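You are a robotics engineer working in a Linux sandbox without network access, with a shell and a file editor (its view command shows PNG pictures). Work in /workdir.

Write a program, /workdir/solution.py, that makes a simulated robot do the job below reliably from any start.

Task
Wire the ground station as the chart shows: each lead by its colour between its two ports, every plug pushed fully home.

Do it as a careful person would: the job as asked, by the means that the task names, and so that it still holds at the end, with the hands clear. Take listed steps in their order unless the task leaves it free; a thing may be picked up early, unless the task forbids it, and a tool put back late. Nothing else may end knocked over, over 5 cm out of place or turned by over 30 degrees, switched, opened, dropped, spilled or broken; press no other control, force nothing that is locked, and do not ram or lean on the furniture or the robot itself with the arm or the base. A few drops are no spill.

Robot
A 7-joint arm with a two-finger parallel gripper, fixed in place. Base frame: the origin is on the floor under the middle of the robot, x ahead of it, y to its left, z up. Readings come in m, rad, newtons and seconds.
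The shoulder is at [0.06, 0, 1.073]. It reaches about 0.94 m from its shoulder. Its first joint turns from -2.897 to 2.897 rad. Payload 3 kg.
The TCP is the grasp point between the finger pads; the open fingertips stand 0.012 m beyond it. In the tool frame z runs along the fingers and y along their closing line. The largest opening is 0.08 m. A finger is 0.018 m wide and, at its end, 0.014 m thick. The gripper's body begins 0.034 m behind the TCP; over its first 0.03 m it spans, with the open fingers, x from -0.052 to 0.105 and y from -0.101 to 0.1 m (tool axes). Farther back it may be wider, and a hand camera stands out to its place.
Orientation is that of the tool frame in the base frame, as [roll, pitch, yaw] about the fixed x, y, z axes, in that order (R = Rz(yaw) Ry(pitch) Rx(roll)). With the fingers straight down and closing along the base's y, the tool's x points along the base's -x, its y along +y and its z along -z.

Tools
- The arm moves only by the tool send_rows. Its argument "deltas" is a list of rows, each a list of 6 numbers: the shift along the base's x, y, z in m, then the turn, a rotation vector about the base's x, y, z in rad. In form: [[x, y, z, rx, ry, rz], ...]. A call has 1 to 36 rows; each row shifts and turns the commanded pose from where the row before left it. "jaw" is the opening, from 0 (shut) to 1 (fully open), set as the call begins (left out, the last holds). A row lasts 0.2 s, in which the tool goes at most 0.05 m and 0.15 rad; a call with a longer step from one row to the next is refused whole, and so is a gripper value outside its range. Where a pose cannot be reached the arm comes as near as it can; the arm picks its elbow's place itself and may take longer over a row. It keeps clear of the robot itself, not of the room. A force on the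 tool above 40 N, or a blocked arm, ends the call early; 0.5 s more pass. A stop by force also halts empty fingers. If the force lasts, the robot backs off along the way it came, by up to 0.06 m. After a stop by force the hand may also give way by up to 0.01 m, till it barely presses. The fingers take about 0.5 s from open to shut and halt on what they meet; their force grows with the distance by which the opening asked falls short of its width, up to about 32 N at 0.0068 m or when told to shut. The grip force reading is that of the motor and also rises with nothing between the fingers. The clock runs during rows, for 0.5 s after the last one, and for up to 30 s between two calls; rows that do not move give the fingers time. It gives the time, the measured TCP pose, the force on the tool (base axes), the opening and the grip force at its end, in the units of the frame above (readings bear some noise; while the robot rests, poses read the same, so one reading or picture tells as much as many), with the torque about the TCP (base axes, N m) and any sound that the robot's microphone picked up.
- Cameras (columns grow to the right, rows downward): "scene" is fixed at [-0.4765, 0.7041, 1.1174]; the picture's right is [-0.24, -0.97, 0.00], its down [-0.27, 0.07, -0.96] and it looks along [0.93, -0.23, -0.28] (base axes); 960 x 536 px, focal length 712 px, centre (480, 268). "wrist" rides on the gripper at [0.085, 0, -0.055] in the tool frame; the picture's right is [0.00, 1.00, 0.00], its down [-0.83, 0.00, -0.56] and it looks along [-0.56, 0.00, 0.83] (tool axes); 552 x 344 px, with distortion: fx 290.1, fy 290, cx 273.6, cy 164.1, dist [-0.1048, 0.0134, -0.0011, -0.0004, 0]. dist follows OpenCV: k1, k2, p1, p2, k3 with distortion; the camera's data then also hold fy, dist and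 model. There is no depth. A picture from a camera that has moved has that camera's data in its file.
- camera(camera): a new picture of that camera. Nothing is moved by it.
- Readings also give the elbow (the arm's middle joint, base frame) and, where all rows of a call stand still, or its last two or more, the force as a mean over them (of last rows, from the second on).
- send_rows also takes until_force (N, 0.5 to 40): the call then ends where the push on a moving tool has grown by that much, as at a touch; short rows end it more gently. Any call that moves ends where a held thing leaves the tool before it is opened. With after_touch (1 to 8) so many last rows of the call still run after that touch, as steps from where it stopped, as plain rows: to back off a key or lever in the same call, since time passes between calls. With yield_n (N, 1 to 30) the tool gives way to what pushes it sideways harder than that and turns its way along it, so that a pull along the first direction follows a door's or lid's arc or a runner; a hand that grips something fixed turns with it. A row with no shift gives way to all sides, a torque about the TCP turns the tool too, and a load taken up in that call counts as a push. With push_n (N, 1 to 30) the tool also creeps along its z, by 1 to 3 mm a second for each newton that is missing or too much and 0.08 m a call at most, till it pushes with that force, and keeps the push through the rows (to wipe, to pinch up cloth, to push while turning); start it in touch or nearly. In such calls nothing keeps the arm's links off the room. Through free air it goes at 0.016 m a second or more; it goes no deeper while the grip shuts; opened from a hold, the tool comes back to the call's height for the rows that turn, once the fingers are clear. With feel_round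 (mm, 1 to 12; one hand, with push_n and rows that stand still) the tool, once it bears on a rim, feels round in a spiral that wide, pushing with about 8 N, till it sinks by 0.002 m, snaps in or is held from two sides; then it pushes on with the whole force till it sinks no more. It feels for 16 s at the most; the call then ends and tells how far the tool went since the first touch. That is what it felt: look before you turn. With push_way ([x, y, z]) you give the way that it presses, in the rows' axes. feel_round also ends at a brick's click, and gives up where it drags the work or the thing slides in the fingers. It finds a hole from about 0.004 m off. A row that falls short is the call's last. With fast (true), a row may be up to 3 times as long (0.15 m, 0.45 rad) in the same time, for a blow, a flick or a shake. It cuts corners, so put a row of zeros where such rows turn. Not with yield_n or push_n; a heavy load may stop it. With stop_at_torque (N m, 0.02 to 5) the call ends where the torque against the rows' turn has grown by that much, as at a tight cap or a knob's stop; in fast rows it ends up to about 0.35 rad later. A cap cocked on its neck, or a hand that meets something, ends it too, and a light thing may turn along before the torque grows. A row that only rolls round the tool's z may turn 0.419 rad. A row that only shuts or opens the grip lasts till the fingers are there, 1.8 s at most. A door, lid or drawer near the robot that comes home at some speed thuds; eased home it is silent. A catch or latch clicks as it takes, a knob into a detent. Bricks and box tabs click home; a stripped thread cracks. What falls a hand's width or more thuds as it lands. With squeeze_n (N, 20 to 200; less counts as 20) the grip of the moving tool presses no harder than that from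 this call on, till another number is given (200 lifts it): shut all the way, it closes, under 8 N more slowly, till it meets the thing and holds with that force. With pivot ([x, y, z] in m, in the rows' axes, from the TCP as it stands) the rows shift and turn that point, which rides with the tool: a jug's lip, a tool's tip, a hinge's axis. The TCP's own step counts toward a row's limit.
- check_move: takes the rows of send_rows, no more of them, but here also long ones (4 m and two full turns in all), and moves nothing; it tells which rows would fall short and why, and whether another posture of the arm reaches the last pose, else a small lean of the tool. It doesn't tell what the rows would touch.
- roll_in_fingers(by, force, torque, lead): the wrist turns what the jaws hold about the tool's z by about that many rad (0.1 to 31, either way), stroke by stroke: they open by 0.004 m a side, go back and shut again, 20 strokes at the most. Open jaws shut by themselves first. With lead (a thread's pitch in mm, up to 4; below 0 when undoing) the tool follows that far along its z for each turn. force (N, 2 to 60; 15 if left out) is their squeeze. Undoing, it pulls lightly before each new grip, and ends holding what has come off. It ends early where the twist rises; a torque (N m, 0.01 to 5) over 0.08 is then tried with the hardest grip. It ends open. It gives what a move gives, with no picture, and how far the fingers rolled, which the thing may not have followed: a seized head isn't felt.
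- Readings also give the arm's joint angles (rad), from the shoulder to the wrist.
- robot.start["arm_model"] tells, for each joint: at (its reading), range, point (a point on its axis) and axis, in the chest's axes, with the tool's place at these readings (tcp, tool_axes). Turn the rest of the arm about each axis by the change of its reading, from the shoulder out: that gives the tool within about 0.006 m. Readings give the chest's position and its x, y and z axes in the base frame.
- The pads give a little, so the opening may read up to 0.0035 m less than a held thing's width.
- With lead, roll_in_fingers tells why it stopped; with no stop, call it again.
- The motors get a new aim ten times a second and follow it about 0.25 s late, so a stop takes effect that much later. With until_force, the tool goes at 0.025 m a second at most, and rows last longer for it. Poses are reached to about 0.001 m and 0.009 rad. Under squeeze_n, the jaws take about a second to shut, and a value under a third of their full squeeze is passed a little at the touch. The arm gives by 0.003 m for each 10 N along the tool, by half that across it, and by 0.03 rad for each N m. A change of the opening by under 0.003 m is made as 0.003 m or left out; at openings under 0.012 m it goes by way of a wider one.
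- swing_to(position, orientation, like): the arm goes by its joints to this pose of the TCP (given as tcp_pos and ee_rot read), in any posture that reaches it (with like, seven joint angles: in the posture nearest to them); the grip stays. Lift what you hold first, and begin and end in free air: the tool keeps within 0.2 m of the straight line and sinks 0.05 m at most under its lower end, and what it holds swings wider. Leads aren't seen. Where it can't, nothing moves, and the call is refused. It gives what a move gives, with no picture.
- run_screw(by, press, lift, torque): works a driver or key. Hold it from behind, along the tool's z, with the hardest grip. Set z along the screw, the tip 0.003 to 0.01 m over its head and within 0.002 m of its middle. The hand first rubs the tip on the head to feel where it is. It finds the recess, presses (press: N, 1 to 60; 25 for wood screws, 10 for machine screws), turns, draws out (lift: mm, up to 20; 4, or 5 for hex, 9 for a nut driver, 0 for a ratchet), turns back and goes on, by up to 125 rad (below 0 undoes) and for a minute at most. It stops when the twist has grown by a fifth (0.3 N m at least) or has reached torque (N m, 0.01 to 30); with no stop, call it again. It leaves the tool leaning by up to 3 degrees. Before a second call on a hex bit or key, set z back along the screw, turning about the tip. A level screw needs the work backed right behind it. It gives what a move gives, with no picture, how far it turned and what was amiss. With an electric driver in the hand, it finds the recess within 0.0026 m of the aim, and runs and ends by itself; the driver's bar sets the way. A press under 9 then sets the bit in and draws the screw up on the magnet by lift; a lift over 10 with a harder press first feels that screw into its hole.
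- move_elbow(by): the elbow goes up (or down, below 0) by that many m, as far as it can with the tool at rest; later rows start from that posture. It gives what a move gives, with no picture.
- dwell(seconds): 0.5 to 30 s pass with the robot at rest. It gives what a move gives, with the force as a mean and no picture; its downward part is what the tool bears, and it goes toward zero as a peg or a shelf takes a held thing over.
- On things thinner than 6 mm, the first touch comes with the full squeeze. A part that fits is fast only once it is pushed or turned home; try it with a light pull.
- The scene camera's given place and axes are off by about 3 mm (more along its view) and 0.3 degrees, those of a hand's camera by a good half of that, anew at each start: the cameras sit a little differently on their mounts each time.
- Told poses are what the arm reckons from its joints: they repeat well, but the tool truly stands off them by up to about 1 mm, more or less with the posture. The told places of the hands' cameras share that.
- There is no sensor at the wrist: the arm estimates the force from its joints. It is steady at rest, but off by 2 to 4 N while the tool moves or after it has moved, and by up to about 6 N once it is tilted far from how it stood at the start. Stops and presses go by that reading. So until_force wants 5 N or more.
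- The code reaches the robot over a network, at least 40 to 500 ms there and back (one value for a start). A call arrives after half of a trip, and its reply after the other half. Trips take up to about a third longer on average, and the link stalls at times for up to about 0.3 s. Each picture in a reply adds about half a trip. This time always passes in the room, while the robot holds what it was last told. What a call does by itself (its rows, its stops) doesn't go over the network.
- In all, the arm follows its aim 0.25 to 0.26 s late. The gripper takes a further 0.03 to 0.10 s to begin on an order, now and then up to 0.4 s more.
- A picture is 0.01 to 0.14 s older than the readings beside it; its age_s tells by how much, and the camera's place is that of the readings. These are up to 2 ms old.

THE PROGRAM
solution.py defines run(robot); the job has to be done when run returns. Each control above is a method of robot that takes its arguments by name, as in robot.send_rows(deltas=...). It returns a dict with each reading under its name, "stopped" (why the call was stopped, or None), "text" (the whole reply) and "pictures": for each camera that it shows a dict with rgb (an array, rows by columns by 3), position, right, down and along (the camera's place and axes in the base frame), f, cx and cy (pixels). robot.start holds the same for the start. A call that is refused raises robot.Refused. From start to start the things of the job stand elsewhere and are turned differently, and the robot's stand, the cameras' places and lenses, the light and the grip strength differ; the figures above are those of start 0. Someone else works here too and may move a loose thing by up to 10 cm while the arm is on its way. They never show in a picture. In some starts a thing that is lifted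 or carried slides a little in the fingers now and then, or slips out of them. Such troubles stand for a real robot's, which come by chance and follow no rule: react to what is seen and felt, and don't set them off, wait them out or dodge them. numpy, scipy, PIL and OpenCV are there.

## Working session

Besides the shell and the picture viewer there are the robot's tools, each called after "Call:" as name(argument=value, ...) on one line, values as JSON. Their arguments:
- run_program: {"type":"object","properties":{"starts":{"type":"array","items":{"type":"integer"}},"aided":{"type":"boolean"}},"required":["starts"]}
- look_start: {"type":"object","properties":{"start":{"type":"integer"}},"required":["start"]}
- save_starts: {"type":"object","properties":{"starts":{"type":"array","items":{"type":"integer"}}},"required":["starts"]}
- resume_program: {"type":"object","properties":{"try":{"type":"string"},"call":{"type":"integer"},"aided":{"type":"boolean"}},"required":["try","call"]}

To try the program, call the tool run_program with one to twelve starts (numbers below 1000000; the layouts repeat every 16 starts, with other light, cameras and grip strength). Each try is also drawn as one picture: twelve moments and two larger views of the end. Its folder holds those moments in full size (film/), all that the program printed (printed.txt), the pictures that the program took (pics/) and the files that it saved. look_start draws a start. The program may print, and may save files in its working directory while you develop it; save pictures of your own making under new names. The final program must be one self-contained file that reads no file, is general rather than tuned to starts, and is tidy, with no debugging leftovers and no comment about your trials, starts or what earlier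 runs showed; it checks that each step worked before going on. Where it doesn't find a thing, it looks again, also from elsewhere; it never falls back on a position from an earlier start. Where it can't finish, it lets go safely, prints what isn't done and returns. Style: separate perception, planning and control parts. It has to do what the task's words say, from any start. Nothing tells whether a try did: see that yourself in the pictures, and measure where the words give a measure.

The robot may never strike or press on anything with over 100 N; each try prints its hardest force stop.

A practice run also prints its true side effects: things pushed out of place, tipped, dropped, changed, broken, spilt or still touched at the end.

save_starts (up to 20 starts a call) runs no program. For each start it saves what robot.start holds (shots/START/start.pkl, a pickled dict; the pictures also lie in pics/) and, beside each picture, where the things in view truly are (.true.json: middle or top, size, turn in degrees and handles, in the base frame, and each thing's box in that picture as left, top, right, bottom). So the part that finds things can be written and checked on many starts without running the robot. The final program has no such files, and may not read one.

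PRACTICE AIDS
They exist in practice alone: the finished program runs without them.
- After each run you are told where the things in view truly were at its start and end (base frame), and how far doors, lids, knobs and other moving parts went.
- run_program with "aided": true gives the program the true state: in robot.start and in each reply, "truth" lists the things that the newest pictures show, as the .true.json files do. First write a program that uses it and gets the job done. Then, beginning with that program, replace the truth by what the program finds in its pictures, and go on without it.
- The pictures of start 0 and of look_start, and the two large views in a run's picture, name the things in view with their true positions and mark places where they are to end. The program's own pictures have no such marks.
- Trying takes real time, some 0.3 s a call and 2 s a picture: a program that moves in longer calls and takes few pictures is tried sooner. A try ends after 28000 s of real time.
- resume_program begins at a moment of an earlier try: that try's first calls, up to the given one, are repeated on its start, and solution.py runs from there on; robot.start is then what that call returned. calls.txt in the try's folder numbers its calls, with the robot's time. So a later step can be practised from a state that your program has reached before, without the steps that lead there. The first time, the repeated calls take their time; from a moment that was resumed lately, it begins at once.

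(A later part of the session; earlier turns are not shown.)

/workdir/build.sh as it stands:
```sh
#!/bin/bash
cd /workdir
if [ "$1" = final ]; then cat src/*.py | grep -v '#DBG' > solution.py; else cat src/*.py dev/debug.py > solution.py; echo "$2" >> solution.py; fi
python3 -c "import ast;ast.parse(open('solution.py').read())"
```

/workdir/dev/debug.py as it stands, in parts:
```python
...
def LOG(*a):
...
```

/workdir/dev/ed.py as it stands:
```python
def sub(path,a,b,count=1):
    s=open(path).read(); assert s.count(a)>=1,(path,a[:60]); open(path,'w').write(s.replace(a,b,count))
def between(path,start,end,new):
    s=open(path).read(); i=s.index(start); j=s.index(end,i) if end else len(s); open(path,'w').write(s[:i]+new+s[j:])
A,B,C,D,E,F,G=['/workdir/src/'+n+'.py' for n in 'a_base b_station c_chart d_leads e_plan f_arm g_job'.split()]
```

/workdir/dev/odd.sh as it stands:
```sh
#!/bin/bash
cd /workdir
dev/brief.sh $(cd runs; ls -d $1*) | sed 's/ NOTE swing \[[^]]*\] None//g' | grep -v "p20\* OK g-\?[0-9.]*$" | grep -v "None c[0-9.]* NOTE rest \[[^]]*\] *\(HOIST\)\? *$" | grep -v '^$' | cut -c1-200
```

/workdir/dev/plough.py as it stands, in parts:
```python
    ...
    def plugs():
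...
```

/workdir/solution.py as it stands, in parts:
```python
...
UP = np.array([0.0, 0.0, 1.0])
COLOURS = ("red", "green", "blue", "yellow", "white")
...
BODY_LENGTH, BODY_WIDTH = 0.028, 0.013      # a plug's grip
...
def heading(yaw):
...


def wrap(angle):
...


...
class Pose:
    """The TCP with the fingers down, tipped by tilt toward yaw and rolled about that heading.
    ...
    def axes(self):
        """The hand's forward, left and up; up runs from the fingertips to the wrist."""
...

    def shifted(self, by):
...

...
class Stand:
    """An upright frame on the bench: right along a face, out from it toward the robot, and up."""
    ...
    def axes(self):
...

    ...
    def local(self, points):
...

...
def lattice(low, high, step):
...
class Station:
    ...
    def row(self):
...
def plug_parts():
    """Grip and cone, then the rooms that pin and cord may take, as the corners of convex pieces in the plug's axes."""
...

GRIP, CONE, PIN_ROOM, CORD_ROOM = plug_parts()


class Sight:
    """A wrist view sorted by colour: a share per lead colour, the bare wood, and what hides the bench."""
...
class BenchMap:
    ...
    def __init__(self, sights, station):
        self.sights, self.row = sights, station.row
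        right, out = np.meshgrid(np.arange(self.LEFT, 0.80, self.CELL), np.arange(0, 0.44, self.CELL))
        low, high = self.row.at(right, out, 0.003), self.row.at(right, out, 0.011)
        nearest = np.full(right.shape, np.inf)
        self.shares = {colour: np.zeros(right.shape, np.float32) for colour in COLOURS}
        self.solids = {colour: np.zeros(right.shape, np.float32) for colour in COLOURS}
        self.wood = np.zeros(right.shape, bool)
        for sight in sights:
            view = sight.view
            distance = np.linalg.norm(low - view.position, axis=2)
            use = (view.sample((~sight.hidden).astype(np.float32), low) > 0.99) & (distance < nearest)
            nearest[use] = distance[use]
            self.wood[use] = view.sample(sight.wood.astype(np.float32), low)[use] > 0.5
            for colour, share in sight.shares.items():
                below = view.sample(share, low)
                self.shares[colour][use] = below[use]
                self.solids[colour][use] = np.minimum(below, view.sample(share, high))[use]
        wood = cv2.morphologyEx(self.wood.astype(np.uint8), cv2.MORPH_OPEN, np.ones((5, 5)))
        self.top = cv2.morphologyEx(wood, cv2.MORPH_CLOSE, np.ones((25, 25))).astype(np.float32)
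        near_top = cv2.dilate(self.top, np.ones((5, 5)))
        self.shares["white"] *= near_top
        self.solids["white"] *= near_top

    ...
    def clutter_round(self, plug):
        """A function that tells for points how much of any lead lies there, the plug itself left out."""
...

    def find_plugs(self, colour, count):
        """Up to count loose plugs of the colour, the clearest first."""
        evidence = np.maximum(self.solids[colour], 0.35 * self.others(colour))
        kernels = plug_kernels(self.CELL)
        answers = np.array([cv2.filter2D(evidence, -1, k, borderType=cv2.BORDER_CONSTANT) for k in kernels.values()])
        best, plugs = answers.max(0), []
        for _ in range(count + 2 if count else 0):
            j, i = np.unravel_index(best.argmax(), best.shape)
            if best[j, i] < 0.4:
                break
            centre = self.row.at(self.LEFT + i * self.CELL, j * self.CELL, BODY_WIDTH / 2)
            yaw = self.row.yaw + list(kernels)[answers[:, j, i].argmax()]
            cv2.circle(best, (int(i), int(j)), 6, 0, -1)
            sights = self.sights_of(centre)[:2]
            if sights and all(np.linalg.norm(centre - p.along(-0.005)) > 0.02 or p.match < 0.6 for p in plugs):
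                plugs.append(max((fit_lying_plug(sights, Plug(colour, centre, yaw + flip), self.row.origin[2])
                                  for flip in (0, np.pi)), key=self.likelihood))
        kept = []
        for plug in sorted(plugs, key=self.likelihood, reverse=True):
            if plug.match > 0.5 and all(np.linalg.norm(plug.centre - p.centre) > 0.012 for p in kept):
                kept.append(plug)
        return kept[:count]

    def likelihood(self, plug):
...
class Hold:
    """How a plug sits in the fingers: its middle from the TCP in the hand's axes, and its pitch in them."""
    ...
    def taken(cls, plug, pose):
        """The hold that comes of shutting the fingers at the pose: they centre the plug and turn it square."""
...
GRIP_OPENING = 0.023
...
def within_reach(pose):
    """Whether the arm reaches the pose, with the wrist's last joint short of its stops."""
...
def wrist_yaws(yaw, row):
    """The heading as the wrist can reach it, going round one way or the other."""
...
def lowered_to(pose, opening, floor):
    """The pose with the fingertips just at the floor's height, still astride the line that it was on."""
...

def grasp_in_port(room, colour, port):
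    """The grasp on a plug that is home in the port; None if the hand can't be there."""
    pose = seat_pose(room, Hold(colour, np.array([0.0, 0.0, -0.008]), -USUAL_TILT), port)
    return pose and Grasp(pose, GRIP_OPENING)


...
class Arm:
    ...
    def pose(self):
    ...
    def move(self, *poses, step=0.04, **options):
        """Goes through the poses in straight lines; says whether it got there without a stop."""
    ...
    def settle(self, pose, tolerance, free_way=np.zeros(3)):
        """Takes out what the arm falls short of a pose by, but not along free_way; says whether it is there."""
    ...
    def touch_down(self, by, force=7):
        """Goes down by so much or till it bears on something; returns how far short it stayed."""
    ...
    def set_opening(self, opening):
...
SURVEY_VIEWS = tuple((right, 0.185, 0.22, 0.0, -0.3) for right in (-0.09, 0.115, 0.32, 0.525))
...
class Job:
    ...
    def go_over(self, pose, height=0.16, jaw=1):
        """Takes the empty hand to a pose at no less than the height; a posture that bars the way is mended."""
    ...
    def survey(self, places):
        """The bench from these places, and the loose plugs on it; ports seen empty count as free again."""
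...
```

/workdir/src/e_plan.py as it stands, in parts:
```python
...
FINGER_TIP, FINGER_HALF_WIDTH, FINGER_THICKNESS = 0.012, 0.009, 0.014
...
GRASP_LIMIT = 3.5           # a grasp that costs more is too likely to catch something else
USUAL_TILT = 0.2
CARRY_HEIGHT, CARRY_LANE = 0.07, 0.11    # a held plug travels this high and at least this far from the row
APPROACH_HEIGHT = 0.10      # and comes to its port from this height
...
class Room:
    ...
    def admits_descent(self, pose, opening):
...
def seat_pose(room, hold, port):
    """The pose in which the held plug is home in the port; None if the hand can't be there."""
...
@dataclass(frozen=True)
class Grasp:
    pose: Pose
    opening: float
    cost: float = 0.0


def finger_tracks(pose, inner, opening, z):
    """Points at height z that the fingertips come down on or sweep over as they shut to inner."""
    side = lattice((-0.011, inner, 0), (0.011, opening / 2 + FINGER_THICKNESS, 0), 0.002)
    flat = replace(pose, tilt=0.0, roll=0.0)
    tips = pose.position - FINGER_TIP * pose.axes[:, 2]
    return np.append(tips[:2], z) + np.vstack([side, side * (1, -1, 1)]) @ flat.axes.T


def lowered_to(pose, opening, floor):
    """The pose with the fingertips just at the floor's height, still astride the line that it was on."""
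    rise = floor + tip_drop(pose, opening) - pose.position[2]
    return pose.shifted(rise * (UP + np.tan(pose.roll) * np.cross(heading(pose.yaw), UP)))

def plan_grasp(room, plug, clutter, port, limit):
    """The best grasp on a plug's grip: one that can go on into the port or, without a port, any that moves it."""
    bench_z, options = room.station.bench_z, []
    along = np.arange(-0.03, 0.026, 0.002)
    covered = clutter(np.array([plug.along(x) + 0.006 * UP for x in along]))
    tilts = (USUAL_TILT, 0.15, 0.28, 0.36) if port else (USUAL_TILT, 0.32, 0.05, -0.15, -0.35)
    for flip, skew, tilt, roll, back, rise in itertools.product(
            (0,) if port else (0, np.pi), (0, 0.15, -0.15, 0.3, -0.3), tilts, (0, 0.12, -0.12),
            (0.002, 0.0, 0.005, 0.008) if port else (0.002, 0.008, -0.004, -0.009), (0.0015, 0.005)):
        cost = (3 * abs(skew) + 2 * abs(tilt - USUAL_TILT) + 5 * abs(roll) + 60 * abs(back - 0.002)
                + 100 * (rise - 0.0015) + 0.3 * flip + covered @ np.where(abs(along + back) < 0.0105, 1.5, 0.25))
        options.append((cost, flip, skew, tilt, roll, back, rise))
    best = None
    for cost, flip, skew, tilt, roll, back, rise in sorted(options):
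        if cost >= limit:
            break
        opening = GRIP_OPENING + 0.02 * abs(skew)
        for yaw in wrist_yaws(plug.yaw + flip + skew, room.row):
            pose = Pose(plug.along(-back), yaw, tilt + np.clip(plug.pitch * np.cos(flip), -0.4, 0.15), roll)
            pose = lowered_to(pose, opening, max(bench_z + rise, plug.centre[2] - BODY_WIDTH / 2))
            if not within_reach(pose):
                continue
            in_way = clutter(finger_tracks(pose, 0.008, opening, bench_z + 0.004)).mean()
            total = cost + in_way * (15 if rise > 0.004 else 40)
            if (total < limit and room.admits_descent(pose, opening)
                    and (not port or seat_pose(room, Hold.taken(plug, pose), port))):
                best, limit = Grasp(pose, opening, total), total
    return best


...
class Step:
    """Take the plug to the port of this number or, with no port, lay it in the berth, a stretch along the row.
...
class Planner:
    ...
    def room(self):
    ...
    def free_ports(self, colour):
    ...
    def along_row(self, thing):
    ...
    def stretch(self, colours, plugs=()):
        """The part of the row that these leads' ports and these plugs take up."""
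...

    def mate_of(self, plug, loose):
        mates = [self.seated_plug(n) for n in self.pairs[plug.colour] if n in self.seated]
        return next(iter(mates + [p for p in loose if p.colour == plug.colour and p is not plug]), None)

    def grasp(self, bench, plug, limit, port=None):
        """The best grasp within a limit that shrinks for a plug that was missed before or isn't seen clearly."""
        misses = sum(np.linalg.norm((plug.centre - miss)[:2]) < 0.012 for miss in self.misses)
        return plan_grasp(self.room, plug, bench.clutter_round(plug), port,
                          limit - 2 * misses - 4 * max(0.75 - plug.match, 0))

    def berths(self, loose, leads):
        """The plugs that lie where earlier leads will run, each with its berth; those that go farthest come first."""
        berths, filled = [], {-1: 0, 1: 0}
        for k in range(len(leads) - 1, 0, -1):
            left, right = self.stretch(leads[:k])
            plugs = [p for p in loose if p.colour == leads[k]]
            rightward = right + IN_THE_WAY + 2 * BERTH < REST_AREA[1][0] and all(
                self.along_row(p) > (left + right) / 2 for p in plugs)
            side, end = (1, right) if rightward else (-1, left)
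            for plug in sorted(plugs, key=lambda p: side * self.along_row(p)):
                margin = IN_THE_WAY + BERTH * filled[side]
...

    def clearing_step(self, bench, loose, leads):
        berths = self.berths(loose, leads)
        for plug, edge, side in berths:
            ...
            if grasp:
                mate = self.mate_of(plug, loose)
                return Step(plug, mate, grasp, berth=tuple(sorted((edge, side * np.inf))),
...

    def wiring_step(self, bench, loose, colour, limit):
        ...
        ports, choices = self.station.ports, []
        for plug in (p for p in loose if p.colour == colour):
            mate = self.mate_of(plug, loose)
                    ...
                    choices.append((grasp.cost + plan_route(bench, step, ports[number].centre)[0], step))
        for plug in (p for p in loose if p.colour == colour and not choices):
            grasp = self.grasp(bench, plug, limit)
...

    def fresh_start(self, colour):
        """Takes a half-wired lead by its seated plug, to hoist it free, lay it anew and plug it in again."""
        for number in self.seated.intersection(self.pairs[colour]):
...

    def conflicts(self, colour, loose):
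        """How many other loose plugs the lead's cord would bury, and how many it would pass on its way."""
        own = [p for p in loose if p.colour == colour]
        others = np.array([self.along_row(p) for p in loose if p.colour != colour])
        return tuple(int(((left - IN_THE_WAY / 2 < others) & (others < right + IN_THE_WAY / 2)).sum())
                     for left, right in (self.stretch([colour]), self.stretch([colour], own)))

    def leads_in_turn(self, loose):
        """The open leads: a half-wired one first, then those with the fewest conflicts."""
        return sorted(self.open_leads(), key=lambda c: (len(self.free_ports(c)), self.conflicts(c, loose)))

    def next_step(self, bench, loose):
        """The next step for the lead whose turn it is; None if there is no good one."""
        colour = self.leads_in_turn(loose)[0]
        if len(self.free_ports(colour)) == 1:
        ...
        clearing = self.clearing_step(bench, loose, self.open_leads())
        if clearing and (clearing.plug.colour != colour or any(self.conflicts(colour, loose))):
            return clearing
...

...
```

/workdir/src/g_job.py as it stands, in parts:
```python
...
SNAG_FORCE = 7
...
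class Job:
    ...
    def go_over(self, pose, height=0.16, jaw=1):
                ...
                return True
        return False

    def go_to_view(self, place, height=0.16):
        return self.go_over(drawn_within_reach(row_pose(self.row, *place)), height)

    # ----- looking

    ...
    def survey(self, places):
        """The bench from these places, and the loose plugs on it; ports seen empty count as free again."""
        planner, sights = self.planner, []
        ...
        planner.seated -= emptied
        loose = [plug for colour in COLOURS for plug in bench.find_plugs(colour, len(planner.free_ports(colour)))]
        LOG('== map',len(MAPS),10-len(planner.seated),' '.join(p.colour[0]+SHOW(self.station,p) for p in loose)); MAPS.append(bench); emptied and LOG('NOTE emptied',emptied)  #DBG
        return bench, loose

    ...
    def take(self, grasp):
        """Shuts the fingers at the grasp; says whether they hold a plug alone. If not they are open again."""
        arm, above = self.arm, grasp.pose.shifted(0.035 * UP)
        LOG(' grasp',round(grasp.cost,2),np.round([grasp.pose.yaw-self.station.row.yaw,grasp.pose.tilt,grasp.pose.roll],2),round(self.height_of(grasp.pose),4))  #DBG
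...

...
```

```bash
cd /workdir/dev && python3 - <<'E'
from ed import *
# ---- perception: the map keeps its loose plugs
sub(D,'''        self.sights, self.row = sights, station.row
''','''        self.sights, self.row = sights, station.row
        self.loose = []     # the plugs found lying on it
''')
sub(D,'''    def find_plugs(self, colour, count):
        """Up to count loose plugs of the colour, the clearest first."""
''','''    def plugs_of(self, colour):
        return [plug for plug in self.loose if plug.colour == colour]

    def tops_round(self, plug):
        """Points on the upper sides of the other loose plugs."""
        return np.reshape([p.centre + PLUG_TOP @ p.axes.T for p in self.loose
                           if np.linalg.norm(p.centre - plug.centre) > 0.01], (-1, 3))

    def find_plugs(self, colour, count):
        """Adds up to count plugs of the colour to the loose ones, the clearest first."""
''')
sub(D,'''        return kept[:count]
''','''        self.loose += kept[:count]
''')
sub(D,'''GRIP, CONE, PIN_ROOM, CORD_ROOM = plug_parts()
''','''GRIP, CONE, PIN_ROOM, CORD_ROOM = plug_parts()
PLUG_TOP = np.vstack([lattice((*GRIP.min(0)[:2], BODY_WIDTH / 2), GRIP.max(0), 0.007),
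                      lattice((CONE[:, 0].min(), -0.003, 0.003), PIN_ROOM.max(0), 0.007)])
''')
# ---- planning
sub(E,'''USUAL_TILT = 0.2
''','''RUN_INS = (0.035, 0.05, -0.04, -0.055)      # how far before or behind a crowded plug the fingers may come down
USUAL_TILT = 0.2
''')
sub(E,'''class Grasp:
    pose: Pose
    opening: float
    cost: float = 0.0
''','''class Grasp:
    """The fingers come down run_in ahead of the pose and slide into it, which pushes a neighbouring plug away."""
    pose: Pose
    opening: float
    run_in: float = 0.0
    cost: float = 0.0

    @property
    def landing(self):
        return self.pose.shifted(self.run_in * heading(self.pose.yaw))

    def lands_on(self, points):
        """Whether the fingertips would come down on one of the points, or astride it."""
        right, out, up = Stand(self.landing.position - FINGER_TIP * self.pose.axes[:, 2], self.pose.yaw).local(points).T
        return ((abs(right) < self.opening / 2 + FINGER_THICKNESS + 0.002) & (abs(out) < FINGER_HALF_WIDTH + 0.003)
                & (up > 0)).any()
''')
sub(E,'''def plan_grasp(room, plug, clutter, port, limit):''','''def plan_grasp(room, bench, plug, port, limit):''')
sub(E,'''    bench_z, options = room.station.bench_z, []
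''','''    bench_z, clutter, tops, options = room.station.bench_z, bench.clutter_round(plug), bench.tops_round(plug), []
''')
between(E,'''            in_way = clutter(finger_tracks(pose, 0.008''','''    return best
''','''            direct = Grasp(pose, opening)
            for run_in in RUN_INS if direct.lands_on(tops) else (0.0,):
                grasp = replace(direct, run_in=run_in * np.cos(flip))
                in_way = clutter(finger_tracks(grasp.landing, 0.008, opening, bench_z + 0.004)).mean()
                total = cost + in_way * (15 if rise > 0.004 else 40) + 30 * abs(run_in) + 0.8 * (run_in < 0)
                if (total < limit and not grasp.lands_on(tops)
                        and all(room.admits_descent(p, opening) for p in (grasp.landing, pose))
                        and (not port or seat_pose(room, Hold.taken(plug, pose), port))):
                    best, limit = replace(grasp, cost=total), total
''')
sub(E,'''    def mate_of(self, plug, loose):''','''    def mate_of(self, bench, plug):''')
sub(E,'''[p for p in loose if p.colour == plug.colour and p is not plug]''','''[p for p in bench.plugs_of(plug.colour) if p is not plug]''')
sub(E,'''        return plan_grasp(self.room, plug, bench.clutter_round(plug), port,
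                          limit - 2 * misses - 4 * max(0.75 - plug.match, 0))''','''        return plan_grasp(self.room, bench, plug, port, limit - 2 * misses - 4 * max(0.75 - plug.match, 0))''')
sub(E,'def berths(self, loose, leads)','def berths(self, bench, leads)')
sub(E,'plugs = [p for p in loose if p.colour == leads[k]]','plugs = bench.plugs_of(leads[k])')
sub(E,'self.berths(loose, leads)','self.berths(bench, leads)')
sub(E,'self.mate_of(plug, loose)','self.mate_of(bench, plug)',9)
sub(E,'for plug in (p for p in loose if p.colour == colour):','for plug in bench.plugs_of(colour):')
between(E,'''        for plug in (p for p in loose if p.colour == colour and not choices):''','''
    def fresh_start''','''        if choices:
            return min(choices, key=lambda choice: choice[0])[1]
        for plug in bench.plugs_of(colour):
            grasp = self.grasp(bench, plug, limit)
            if grasp:
                return Step(plug, self.mate_of(bench, plug), grasp)
        return None
''')
sub(E,'def conflicts(self, colour, loose)','def conflicts(self, bench, colour)')
sub(E,'''        own = [p for p in loose if p.colour == colour]
        others = np.array([self.along_row(p) for p in loose if p.colour != colour])''','''        others = np.array([self.along_row(p) for p in bench.loose if p.colour != colour])''')
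sub(E,'self.stretch([colour], own)','self.stretch([colour], bench.plugs_of(colour))')
sub(E,'self.conflicts(c, loose)','self.conflicts(bench, c)')
sub(E,'self.conflicts(colour, loose)','self.conflicts(bench, colour)')
sub(E,'leads_in_turn(self, loose)','leads_in_turn(self, bench)')
sub(E,'leads_in_turn(loose)','leads_in_turn(bench)',9)
sub(E,'bench, loose','bench',99)
# ---- control
sub(G,'''"""The bench from these places, and the loose plugs on it; ports seen empty count as free again."""''','''"""The bench with its loose plugs, seen from these places; ports seen empty count as free again."""''')
sub(G,'''        loose = [plug for colour in COLOURS for plug in bench.find_plugs(colour, len(planner.free_ports(colour)))]
''','''        for colour in COLOURS:
            bench.find_plugs(colour, len(planner.free_ports(colour)))
''')
sub(G,'for p in loose))','for p in bench.loose))')
sub(G,'bench, loose','bench',99)
sub(G,'plan_grasp(self.room, plug, bench.clutter_round(plug), port,','plan_grasp(self.room, bench, plug, port,')
sub(G,'arm, above = self.arm, grasp.pose.shifted(0.035 * UP)','arm, above = self.arm, grasp.landing.shifted(0.035 * UP)')
sub(G,'''            return False
        arm.set_opening(0)
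''','''            return False
        grasp.run_in and LOG('NOTE run-in',round(grasp.run_in,3),round(grasp.cost,1))  #DBG
        if grasp.run_in and not arm.move(arm.aim.shifted(-grasp.run_in * heading(arm.aim.yaw)), until_force=SNAG_FORCE):
            return False
        arm.set_opening(0)
''')
E
cd /workdir; grep -n 'loose\b' src/e_plan.py src/g_job.py | cut -c1-170; ./build.sh final; awk 'length>120{print FNR": "length}' solution.py; ./build.sh dev ""; sed -n '/^def plan_grasp/,/return best/p' src/e_plan.py
```

```text
src/e_plan.py:22:IN_THE_WAY = 0.04           # a loose plug this near a lead's ports, along the row, would end up under its cord
src/e_plan.py:235:    """The track of a loose plug whose cord is drawn along the path."""
src/e_plan.py:244:    """The risk in carrying a plug low to a goal, its loose mate trailing.
src/e_plan.py:406:        """How many other loose plugs the lead's cord would bury, and how many it would pass on its way."""
src/e_plan.py:407:        others = np.array([self.along_row(p) for p in bench.loose if p.colour != colour])
src/g_job.py:130:        """The bench with its loose plugs, seen from these places; ports seen empty count as free again."""
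src/g_job.py:140:        LOG('== map',len(MAPS),10-len(planner.seated),' '.join(p.colour[0]+SHOW(self.station,p) for p in bench.loose)); MAPS.append(bench); emptied and L
src/g_job.py:221:        Next to a loose mate it is first raised, which gathers the cord in from where it trails.
src/g_job.py:352:            raise GiveUp("no plug that is still loose can be taken")
def plan_grasp(room, bench, plug, port, limit):
    """The best grasp on a plug's grip: one that can go on into the port or, without a port, any that moves it."""
    bench_z, clutter, tops, options = room.station.bench_z, bench.clutter_round(plug), bench.tops_round(plug), []
    along = np.arange(-0.03, 0.026, 0.002)
    covered = clutter(np.array([plug.along(x) + 0.006 * UP for x in along]))
    tilts = (USUAL_TILT, 0.15, 0.28, 0.36) if port else (USUAL_TILT, 0.32, 0.05, -0.15, -0.35)
    for flip, skew, tilt, roll, back, rise in itertools.product(
            (0,) if port else (0, np.pi), (0, 0.15, -0.15, 0.3, -0.3), tilts, (0, 0.12, -0.12),
            (0.002, 0.0, 0.005, 0.008) if port else (0.002, 0.008, -0.004, -0.009), (0.0015, 0.005)):
        cost = (3 * abs(skew) + 2 * abs(tilt - USUAL_TILT) + 5 * abs(roll) + 60 * abs(back - 0.002)
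                + 100 * (rise - 0.0015) + 0.3 * flip + covered @ np.where(abs(along + back) < 0.0105, 1.5, 0.25))
        options.append((cost, flip, skew, tilt, roll, back, rise))
    best = None
    for cost, flip, skew, tilt, roll, back, rise in sorted(options):
        if cost >= limit:
            break
        opening = GRIP_OPENING + 0.02 * abs(skew)
        for yaw in wrist_yaws(plug.yaw + flip + skew, room.row):
            pose = Pose(plug.along(-back), yaw, tilt + np.clip(plug.pitch * np.cos(flip), -0.4, 0.15), roll)
            pose = lowered_to(pose, opening, max(bench_z + rise, plug.centre[2] - BODY_WIDTH / 2))
            if not within_reach(pose):
                continue
            direct = Grasp(pose, opening)
            for run_in in RUN_INS if direct.lands_on(tops) else (0.0,):
                grasp = replace(direct, run_in=run_in * np.cos(flip))
                in_way = clutter(finger_tracks(grasp.landing, 0.008, opening, bench_z + 0.004)).mean()
                total = cost + in_way * (15 if rise > 0.004 else 40) + 30 * abs(run_in) + 0.8 * (run_in < 0)
                if (total < limit and not grasp.lands_on(tops)
                        and all(room.admits_descent(p, opening) for p in (grasp.landing, pose))
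                        and (not port or seat_pose(room, Hold.taken(plug, pose), port))):
                    best, limit = replace(grasp, cost=total), total
    return best
```

Call:
run_program(starts=[251,254,267,270,255,246])

```text
start 251: the program ran to its end; ended at 943 s after 440 calls; force stops 0; side effects: none; picture: runs/039_start251/film.png
truly, at the start (base frame, m): red lead middle [0.137, 0.588, 0.743]; red plug middle [0.208, 0.689, 0.746], turned -49.0 degrees; red plug middle [0.247, 0.644, 0.746], turned -49.0 degrees; white lead middle [0.337, 0.478, 0.743]; white plug middle [0.402, 0.585, 0.746], turned -45.0 degrees; white plug middle [0.445, 0.543, 0.746], turned -45.0 degrees; green lead middle [0.352, 0.448, 0.743]; green plug middle [0.415, 0.554, 0.746], turned -45.0 degrees; green plug middle [0.457, 0.511, 0.746], turned -46.0 degrees; yellow lead middle [0.371, 0.335, 0.743]; yellow plug middle [0.422, 0.45, 0.746], turned -38.0 degrees; yellow plug middle [0.469, 0.413, 0.746], turned -38.0 degrees; blue lead middle [0.498, 0.382, 0.743]; blue plug middle [0.538, 0.501, 0.746], turned -38.0 degrees; blue plug middle [0.585, 0.464, 0.746], turned -38.0 degrees
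truly, at the end (base frame, m): red lead middle [0.499, 0.467, 0.767]; red plug middle [0.658, 0.432, 0.776], turned -45.0 degrees; red plug middle [0.463, 0.627, 0.776], turned -45.0 degrees; white lead middle [0.562, 0.378, 0.768]; white plug middle [0.694, 0.4, 0.776], turned -45.0 degrees; white plug middle [0.589, 0.504, 0.776], turned -47.0 degrees; green lead middle [0.268, 0.66, 0.756]; green plug middle [0.302, 0.788, 0.776], turned -45.0 degrees; green plug middle [0.398, 0.692, 0.776], turned -45.0 degrees; yellow lead middle [0.386, 0.587, 0.759]; yellow plug middle [0.337, 0.756, 0.776], turned -45.0 degrees; yellow plug middle [0.556, 0.537, 0.776], turned -45.0 degrees; blue lead middle [0.402, 0.527, 0.756]; blue plug middle [0.43, 0.66, 0.776], turned -45.0 degrees; blue plug middle [0.522, 0.568, 0.776], turned -45.0 degrees
All five leads are wired as the chart shows.
seated 10 t 943.0 surveys 16

start 254: the program ran to its end; ended at 1017 s after 415 calls; force stops 0; side effects: none; picture: runs/039_start254/film.png
truly, at the start (base frame, m): red lead middle [0.175, 0.479, 0.745]; red plug middle [0.198, 0.6, 0.746], turned -26.0 degrees; red plug middle [0.249, 0.577, 0.747], turned -23.0 degrees; white lead middle [0.202, 0.455, 0.744]; white plug middle [0.308, 0.522, 0.746], turned -72.0 degrees; white plug middle [0.327, 0.465, 0.746], turned -67.0 degrees; green lead middle [0.362, 0.268, 0.743]; green plug middle [0.361, 0.392, 0.746], turned -14.0 degrees; green plug middle [0.419, 0.377, 0.746], turned -14.0 degrees; yellow lead middle [0.486, 0.204, 0.744]; yellow plug middle [0.466, 0.329, 0.746], turned -6.0 degrees; yellow plug middle [0.526, 0.321, 0.746], turned -7.0 degrees; blue lead middle [0.471, 0.185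, 0.745]; blue plug middle [0.579, 0.244, 0.747], turned -76.0 degrees; blue plug middle [0.595, 0.186, 0.746], turned -76.0 degrees
truly, at the end (base frame, m): red lead middle [0.492, 0.323, 0.758]; red plug middle [0.463, 0.485, 0.775], turned -45.0 degrees; red plug middle [0.658, 0.29, 0.776], turned -45.0 degrees; white lead middle [0.563, 0.236, 0.767]; white plug middle [0.694, 0.258, 0.776], turned -45.0 degrees; white plug middle [0.589, 0.363, 0.776], turned -179.0 degrees; green lead middle [0.268, 0.518, 0.756]; green plug middle [0.302, 0.647, 0.776], turned -45.0 degrees; green plug middle [0.398, 0.551, 0.776], turned -45.0 degrees; yellow lead middle [0.389, 0.446, 0.767]; yellow plug middle [0.556, 0.395, 0.776], turned 135.0 degrees; yellow plug middle [0.337, 0.614, 0.776], turned -45.0 degrees; blue lead middle [0.402, 0.387, 0.766]; blue plug middle [0.43, 0.518, 0.776], turned 135.0 degrees; blue plug middle [0.522, 0.426, 0.775], turned -45.0 degrees
All five leads are wired as the chart shows.
seated 10 t 1016.7 surveys 14

start 267: the program ran to its end; ended at 1082 s after 430 calls; force stops 0; side effects: none; picture: runs/039_start267/film.png
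truly, at the start (base frame, m): red lead middle [0.137, 0.588, 0.743]; red plug middle [0.208, 0.689, 0.746], turned -49.0 degrees; red plug middle [0.247, 0.644, 0.746], turned -49.0 degrees; white lead middle [0.337, 0.478, 0.743]; white plug middle [0.402, 0.585, 0.746], turned -45.0 degrees; white plug middle [0.445, 0.543, 0.746], turned -45.0 degrees; green lead middle [0.352, 0.448, 0.743]; green plug middle [0.415, 0.554, 0.746], turned -45.0 degrees; green plug middle [0.457, 0.511, 0.746], turned -46.0 degrees; yellow lead middle [0.371, 0.335, 0.743]; yellow plug middle [0.422, 0.45, 0.746], turned -38.0 degrees; yellow plug middle [0.469, 0.413, 0.746], turned -38.0 degrees; blue lead middle [0.498, 0.382, 0.743]; blue plug middle [0.538, 0.501, 0.746], turned -38.0 degrees; blue plug middle [0.585, 0.464, 0.746], turned -38.0 degrees
truly, at the end (base frame, m): red lead middle [0.499, 0.466, 0.767]; red plug middle [0.658, 0.432, 0.776], turned -45.0 degrees; red plug middle [0.463, 0.627, 0.776], turned -45.0 degrees; white lead middle [0.557, 0.376, 0.766]; white plug middle [0.694, 0.399, 0.776], turned -45.0 degrees; white plug middle [0.589, 0.504, 0.776], turned 135.0 degrees; green lead middle [0.267, 0.66, 0.754]; green plug middle [0.301, 0.788, 0.775], turned -45.0 degrees; green plug middle [0.398, 0.692, 0.775], turned -45.0 degrees; yellow lead middle [0.385, 0.587, 0.758]; yellow plug middle [0.337, 0.756, 0.776], turned -45.0 degrees; yellow plug middle [0.556, 0.537, 0.776], turned -45.0 degrees; blue lead middle [0.402, 0.526, 0.756]; blue plug middle [0.43, 0.66, 0.776], turned -45.0 degrees; blue plug middle [0.522, 0.568, 0.776], turned -45.0 degrees
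All five leads are wired as the chart shows.
seated 10 t 1081.8 surveys 15

start 270: the program ran to its end; ended at 917 s after 421 calls; force stops 0; side effects: none; picture: runs/039_start270/film.png
truly, at the start (base frame, m): red lead middle [0.175, 0.479, 0.745]; red plug middle [0.198, 0.6, 0.746], turned -26.0 degrees; red plug middle [0.249, 0.577, 0.747], turned -23.0 degrees; white lead middle [0.202, 0.455, 0.744]; white plug middle [0.308, 0.522, 0.746], turned -72.0 degrees; white plug middle [0.327, 0.465, 0.746], turned -67.0 degrees; green lead middle [0.362, 0.268, 0.743]; green plug middle [0.361, 0.392, 0.746], turned -14.0 degrees; green plug middle [0.419, 0.377, 0.746], turned -14.0 degrees; yellow lead middle [0.486, 0.204, 0.744]; yellow plug middle [0.466, 0.329, 0.746], turned -6.0 degrees; yellow plug middle [0.526, 0.321, 0.746], turned -7.0 degrees; blue lead middle [0.471, 0.185, 0.745]; blue plug middle [0.579, 0.244, 0.747], turned -76.0 degrees; blue plug middle [0.595, 0.186, 0.746], turned -76.0 degrees; wiring chart middle [0.649, 0.66, 0.963], turned -46.0 degrees
truly, at the end (base frame, m): red lead middle [0.495, 0.326, 0.766]; red plug middle [0.658, 0.29, 0.776], turned -45.0 degrees; red plug middle [0.463, 0.486, 0.776], turned -24.0 degrees; white lead middle [0.568, 0.234, 0.754]; white plug middle [0.589, 0.363, 0.776], turned -45.0 degrees; white plug middle [0.694, 0.258, 0.776], turned -45.0 degrees; green lead middle [0.267, 0.519, 0.757]; green plug middle [0.302, 0.647, 0.776], turned -45.0 degrees; green plug middle [0.398, 0.551, 0.776], turned -45.0 degrees; yellow lead middle [0.389, 0.447, 0.765]; yellow plug middle [0.556, 0.395, 0.776], turned 142.0 degrees; yellow plug middle [0.337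, 0.614, 0.776], turned -45.0 degrees; blue lead middle [0.4, 0.389, 0.767]; blue plug middle [0.43, 0.518, 0.776], turned 135.0 degrees; blue plug middle [0.522, 0.426, 0.776], turned -45.0 degrees
All five leads are wired as the chart shows.
seated 10 t 916.9 surveys 14

start 255: the program ran to its end; ended at 1043 s after 429 calls; force stops 0; side effects: none; picture: runs/039_start255/film.png
truly, at the start (base frame, m): red lead middle [-0.001, 0.594, 0.743]; red plug middle [0.107, 0.652, 0.746], turned -76.0 degrees; red plug middle [0.122, 0.594, 0.746], turned -76.0 degrees; white lead middle [0.188, 0.434, 0.743]; white plug middle [0.264, 0.534, 0.746], turned -51.0 degrees; white plug middle [0.302, 0.487, 0.746], turned -51.0 degrees; green lead middle [0.236, 0.3, 0.745]; green plug middle [0.286, 0.414, 0.747], turned -34.0 degrees; green plug middle [0.327, 0.381, 0.749], turned -36.0 degrees; yellow lead middle [0.288, 0.351, 0.743]; yellow plug middle [0.397, 0.414, 0.746], turned -74.0 degrees; yellow plug middle [0.413, 0.356, 0.746], turned -74.0 degrees; blue lead middle [0.402, 0.239, 0.743]; blue plug middle [0.479, 0.335, 0.746], turned -53.0 degrees; blue plug middle [0.515, 0.287, 0.746], turned -53.0 degrees; wiring chart middle [0.53, 0.713, 0.963], turned -43.0 degrees
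truly, at the end (base frame, m): red lead middle [0.386, 0.358, 0.759]; red plug middle [0.357, 0.521, 0.776], turned -45.0 degrees; red plug middle [0.552, 0.326, 0.776], turned -45.0 degrees; white lead middle [0.458, 0.272, 0.767]; white plug middle [0.588, 0.293, 0.776], turned -45.0 degrees; white plug middle [0.483, 0.398, 0.776], turned 12.0 degrees; green lead middle [0.16, 0.555, 0.756]; green plug middle [0.196, 0.682, 0.776], turned -45.0 degrees; green plug middle [0.292, 0.586, 0.776], turned -45.0 degrees; yellow lead middle [0.279, 0.481, 0.76]; yellow plug middle [0.231, 0.65, 0.776], turned -45.0 degrees; yellow plug middle [0.45, 0.431, 0.776], turned -45.0 degrees; blue lead middle [0.289, 0.426, 0.756]; blue plug middle [0.324, 0.553, 0.776], turned -45.0 degrees; blue plug middle [0.416, 0.462, 0.776], turned -45.0 degrees
All five leads are wired as the chart shows.
seated 10 t 1043.0 surveys 15

start 246: the program ran to its end; ended at 994 s after 435 calls; force stops 0; side effects: none; picture: runs/039_start246/film.png
truly, at the start (base frame, m): red lead middle [0.112, 0.673, 0.743]; red plug middle [0.214, 0.743, 0.746], turned -70.0 degrees; red plug middle [0.234, 0.687, 0.746], turned -70.0 degrees; white lead middle [0.275, 0.522, 0.743]; white plug middle [0.291, 0.64, 0.746], turned -28.0 degrees; white plug middle [0.352, 0.628, 0.746], turned -25.0 degrees; green lead middle [0.265, 0.485, 0.745]; green plug middle [0.375, 0.542, 0.747], turned -79.0 degrees; green plug middle [0.389, 0.481, 0.746], turned -72.0 degrees; yellow lead middle [0.321, 0.295, 0.742]; yellow plug middle [0.338, 0.421, 0.746], turned -22.0 degrees; yellow plug middle [0.393, 0.396, 0.747], turned -19.0 degrees; blue lead middle [0.422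, 0.364, 0.757]; blue plug middle [0.523, 0.424, 0.746], turned -84.0 degrees; blue plug middle [0.543, 0.372, 0.746], turned 2.0 degrees
truly, at the end (base frame, m): red lead middle [0.424, 0.462, 0.761]; red plug middle [0.392, 0.627, 0.776], turned -45.0 degrees; red plug middle [0.587, 0.432, 0.776], turned -45.0 degrees; white lead middle [0.491, 0.368, 0.755]; white plug middle [0.518, 0.504, 0.776], turned -45.0 degrees; white plug middle [0.623, 0.4, 0.776], turned -45.0 degrees; green lead middle [0.205, 0.672, 0.757]; green plug middle [0.327, 0.692, 0.776], turned -45.0 degrees; green plug middle [0.231, 0.788, 0.776], turned -45.0 degrees; yellow lead middle [0.315, 0.587, 0.758]; yellow plug middle [0.267, 0.756, 0.776], turned -45.0 degrees; yellow plug middle [0.486, 0.537, 0.776], turned -45.0 degrees; blue lead middle [0.327, 0.529, 0.759]; blue plug middle [0.36, 0.66, 0.776], turned -68.0 degrees; blue plug middle [0.452, 0.568, 0.776], turned -45.0 degrees
All five leads are wired as the chart shows.
seated 10 t 994.3 surveys 15
```

```bash
cd /workdir; dev/odd.sh $(ls runs | tail -1 | cut -c1-3); grep -h "run-in" -A3 runs/$(ls runs | tail -1 | cut -c1-3)*/log.txt | cut -c1-130 | head -60
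```

```text
# 039_start246
m0 10/10 red@20>None c0.0 NOTE elbow [ 1.7  1.1 -0.3] NOTE rest [-220.  232.]
m14 0/0 0:0.5/93 1:0.1/91 2:-0.0/92 3:0.2/93 4:-1.9/94 5:-1.3/94 6:-1.2/89 7:-1.1/93 8:-0.3/92 9:-0.9/93
# 039_start251
m3 10/10 white@215>None c1.1 NOTE run-in 0.035 1.0 NOTE rest [-121.  162.] HOIST
m15 0/0 0:-0.4/93 1:-1.0/91 2:-0.4/91 3:-0.4/92 4:-2.1/94 5:-1.4/94 6:-1.2/90 7:-1.3/94 8:-1.2/92 9:-1.5/93
# 039_start254
m1 10/10 white@93>None c3.1 NOTE run-in 0.035 3.2 MISS
m2 10/10 white@100>None c1.4 NOTE run-in 0.035 1.5 NOTE rest [-62. 122.] HOIST
m5 8/8 yellow@390>1 c0.0 NOTE HOIST [338. 108.] p20 p24* NOTE rock -0.052 OK g-1.3
m6 7/7 yellow@349>6 c3.3 p20 p24* NOTE rock 0.035 OK g-2.0
m11 2/2 red@-229>4 c0.0 NOTE HOIST [388. 108.] NOTE elbow [ 1.3 -0.4 -0.6] NOTE elbow [ 0.9 -0.3 -0.3] p20 p24* NOTE rock -0.06 OK g-0.6
m13 0/0 0:-0.3/93 1:-0.6/92 2:-0.3/92 3:0.0/93 4:-1.4/93 5:-0.2/93 6:-0.5/90 7:-0.7/94 8:-0.2/92 9:-0.8/93
# 039_start255
m1 10/10 red@10>None c0.0 NOTE rest [-171.  162.] NOTE elbow [1.4 0.6 0.4]
m3 10/10 white@189>None c0.4 NOTE rest [-62. 142.] NOTE elbow [1.  0.4 0.6]
m14 0/0 0:-0.7/93 1:-1.1/92 2:-0.3/91 3:0.0/93 4:-1.9/94 5:-1.2/93 6:-1.3/89 7:-1.6/94 8:-1.0/92 9:-1.5/93
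# 039_start267
m3 10/10 white@215>None c1.1 NOTE run-in 0.035 1.0 NOTE rest [-121.  162.] HOIST NOTE elbow [1.2 0.5 0.4]
m4 10/10 green@252>0 c0.0 p20 p24* NOTE rock 0.0 OK g0.3
m7 7/7 yellow@356>6 c0.3 p20 p24* NOTE rock -0.06 OK g-1.4
m10 4/4 white@-122>9 c0.2 NOTE HOIST [390. 108.] p20 p24* NOTE rock -0.06 OK g-1.4
m11 3/3 white@394>7 c0.5 p20 p24* NOTE rock -0.06 OK g-0.4
m14 0/0 0:0.7/91 1:-0.5/91 2:0.4/90 3:-0.3/92 4:-1.8/93 5:-0.7/93 6:-0.6/90 7:-0.6/91 8:0.1/92 9:-0.5/94
# 039_start270
m1 10/10 white@95>None c3.3 NOTE run-in 0.035 3.2 NOTE rest [-119.  161.]
m13 0/0 0:-0.1/93 1:-0.5/92 2:-0.6/92 3:-0.5/92 4:-2.1/93 5:-1.4/94 6:-1.2/89 7:-1.7/91 8:-0.8/92 9:-1.9/93
NOTE run-in 0.035 1.0
 send 1 {'until_force': 7} t 225.3 err [-1.4 -0.6 -0.7] 0.009 F [ 0.7  1.3 -0.8] w 0.023   q [ 0.9  0.8  0.2  1.8 -0.4  0.4  0.5] 
 send 1 {'jaw': 0.0} t 226.3 err [-0.1 -0.9 -0.4] 0.007 F [ 0.1  0.8 -1.1] w 0.0121   q [ 0.9  0.8  0.2  1.8 -0.4  0.4  0.5] 
 send 1 {'until_force': 7} t 227.4 err [ 0.5 -0.6 -0.9] 0.007 F [ 0.2  0.4 -1.7] w 0.0121   q [ 0.9  0.8  0.2  1.8 -0.4  0.4  0.5]
--
NOTE run-in 0.05 1.5
 send 2 {'until_force': 7} t 367.1 err [ 0.7 -0.6  0. ] 0.01 F [ 1.2  2.4 -1.5] w 0.023   q [ 0.7  0.8  0.2  1.9 -0.6  0.4  0.9] 
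 send 1 {'jaw': 0.0} t 368.1 err [ 0.8 -0.7  0. ] 0.01 F [ 0.9  1.8 -1.5] w 0.0121   q [ 0.7  0.8  0.2  1.9 -0.6  0.4  0.9] 
 hold [ 0.6  0.  -9.1] -11
--
NOTE run-in 0.035 3.2
 send 1 {'until_force': 7} t 153.8 err [12.4 -0.8  0.1] 0.006 F [-1.2 -1.5 -1.8] w 0.029  stopped in row 1: the force on the tool 
 MISS
 send 4 {'until_force': 14} t 160.2 err [-0.1  0.3 -0.1] 0.0 F [-1.9 -1.4 -1.9] w 0.029   q [ 1.1  0.3  0.   2.2 -0.3  0.5  1.4] 
--
NOTE run-in 0.035 1.5
 send 1 {'until_force': 7} t 185.5 err [-0.5 -0.1  0.5] 0.008 F [-1.3 -1.4 -0.7] w 0.0229   q [ 1.3  0.6 -0.2  2.2 -0.3  0.4  1.9]
 send 1 {'jaw': 0.0} t 186.7 err [-0.5 -0.2  0.5] 0.008 F [-0.7 -1.2 -0.3] w 0.0122   q [ 1.3  0.6 -0.2  2.2 -0.3  0.4  1.9] 
 send 1 {'until_force': 7} t 188.0 err [-0.1 -0.6  0.6] 0.007 F [-1.  -0.1 -1.5] w 0.0122   q [ 1.3  0.6 -0.2  2.2 -0.3  0.4  1.9]
--
NOTE run-in 0.035 1.0
 send 1 {'until_force': 7} t 271.5 err [-1.  -0.8 -1.2] 0.005 F [ 2.4 -1.  -0.9] w 0.0229   q [ 0.8  0.8  0.2  1.8 -0.5  0.4  0.6]
 send 1 {'jaw': 0.0} t 272.9 err [-0.4 -1.9 -1. ] 0.006 F [ 2.  -0.9 -1.2] w 0.0118   q [ 0.8  0.8  0.2  1.8 -0.5  0.4  0.6] 
 send 1 {'until_force': 7} t 274.4 err [-0.7 -1.  -0.8] 0.006 F [ 1.3 -0.1 -1.8] w 0.0118   q [ 0.8  0.8  0.2  1.8 -0.5  0.4  0.6]
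--
NOTE run-in 0.035 3.2
 send 1 {'until_force': 7} t 141.2 err [ 1.1 -0.5  0.6] 0.007 F [ 2.  -3.7  0.3] w 0.029   q [ 1.   0.6  0.   2.1 -0.7  0.2  1.8] 
 send 1 {'jaw': 0.0} t 142.2 err [ 0.2 -0.1  0.9] 0.009 F [ 0.1 -1.7  1.4] w 0.0119   q [ 1.   0.6  0.   2.1 -0.7  0.2  1.8] 
 send 1 {'until_force': 7} t 143.4 err [-0.  -0.8 -0.2] 0.01 F [ 0.3 -1.3 -1. ] w 0.0119   q [ 1.   0.6  0.1  2.2 -0.7  0.3  1.7] 
```

```bash
cd /workdir/dev && cp -r ../src ../old/src_039 && python3 - <<'E'
from ed import *
between(E,'def plan_grasp(room, bench','def grasp_in_port','''def grasp_options(plug, clutter, for_port):
    """The ways to take a plug, the cheapest first, by how unusual each is and by what lies across the plug."""
    along = np.arange(-0.03, 0.026, 0.002)
    covered = clutter(np.array([plug.along(x) + 0.006 * UP for x in along]))
    tilts = (USUAL_TILT, 0.15, 0.28, 0.36) if for_port else (USUAL_TILT, 0.32, 0.05, -0.15, -0.35)
    backs = {back: 60 * abs(back - 0.002) + covered @ np.where(abs(along + back) < 0.0105, 1.5, 0.25)
             for back in ((0.002, 0.0, 0.005, 0.008) if for_port else (0.002, 0.008, -0.004, -0.009))}
    options = itertools.product((0,) if for_port else (0, np.pi), (0, 0.15, -0.15, 0.3, -0.3), tilts,
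                                (0, 0.12, -0.12), backs, (0.0015, 0.005), RUN_INS)
    return sorted((0.3 * flip + 3 * abs(skew) + 2 * abs(tilt - USUAL_TILT) + 5 * abs(roll) + backs[back]
                   + 100 * (rise - 0.0015) + RUN_INS[run_in], flip, skew, tilt, roll, back, rise, run_in)
                  for flip, skew, tilt, roll, back, rise, run_in in options)


def plan_grasp(room, bench, plug, port, limit):
    """The best grasp on a plug's grip: one that can go on into the port or, without a port, any that moves it."""
    bench_z, clutter, tops, best = room.station.bench_z, bench.clutter_round(plug), bench.tops_round(plug), None
    for cost, flip, skew, tilt, roll, back, rise, run_in in grasp_options(plug, clutter, bool(port)):
        if cost >= limit:
            break
        opening = GRIP_OPENING + 0.02 * abs(skew)
        for yaw in wrist_yaws(plug.yaw + flip + skew, room.row):
            pose = Pose(plug.along(-back), yaw, tilt + np.clip(plug.pitch * np.cos(flip), -0.4, 0.15), roll)
            pose = lowered_to(pose, opening, max(bench_z + rise, plug.centre[2] - BODY_WIDTH / 2))
            grasp = Grasp(pose, opening, run_in * np.cos(flip))
            if not within_reach(pose) or grasp.lands_on(tops):
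                continue
            in_way = clutter(finger_tracks(grasp.landing, 0.008, opening, bench_z + 0.004)).mean()
            total = cost + in_way * (15 if rise > 0.004 else 40)
            if (total < limit and all(room.admits_descent(p, opening) for p in (grasp.landing, pose))
                    and (not port or seat_pose(room, Hold.taken(plug, pose), port))):
                best, limit = replace(grasp, cost=total), total
    return best


''')
sub(E,'''RUN_INS = (0.035, 0.05, -0.04, -0.055)      # how far before or behind a crowded plug the fingers may come down
''','''RUN_INS = {0.0: 0.0, 0.035: 1.3, 0.05: 1.7, -0.04: 2.2, -0.055: 2.6}     # cost by where ahead of a plug the fingers land
''')
E
cat > crowd.py <<'E'

_wire=Job.wire
def wire(self):
    arm=self.arm
    bench=self.survey(SURVEY_VIEWS)
    for c in COLOURS:
        ps=bench.plugs_of(c)
        if len(ps)<2: continue
        a,b=ps; d=b.centre-a.centre
        yaw=np.arctan2(d[1],d[0])+np.pi/2
        if abs(wrap(yaw-a.yaw))>np.pi/2: yaw+=np.pi
        yaw=self.row.yaw+wrap(yaw-self.row.yaw)
        pose=lowered_to(Pose((a.centre+b.centre)/2,yaw,0.2),0.08,self.station.bench_z+0.0015)
        if np.linalg.norm(d)>0.063 or not self.room.admits_descent(pose,0.08): continue
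        self.go_over(pose.shifted(0.035*UP)); arm.settle(pose.shifted(0.035*UP),0.001)
        if arm.touch_down(0.035)<0.005:
            w=(0.027,0.034,0.030,0.038,0.027)[(COLOURS.index(c)+int(abs(arm.mount[0])*1e6))%5]
            arm.set_opening(w); LOG('NOTE squeezed',c,round(arm.opening,4)); arm.set_opening(0.045)
    _wire(self)
Job.wire=wire
E
cd /workdir; ./build.sh final; awk 'length>120{print FNR": "length}' solution.py; ./build.sh dev "$(cat dev/crowd.py)"
```

```text
789: 121
```

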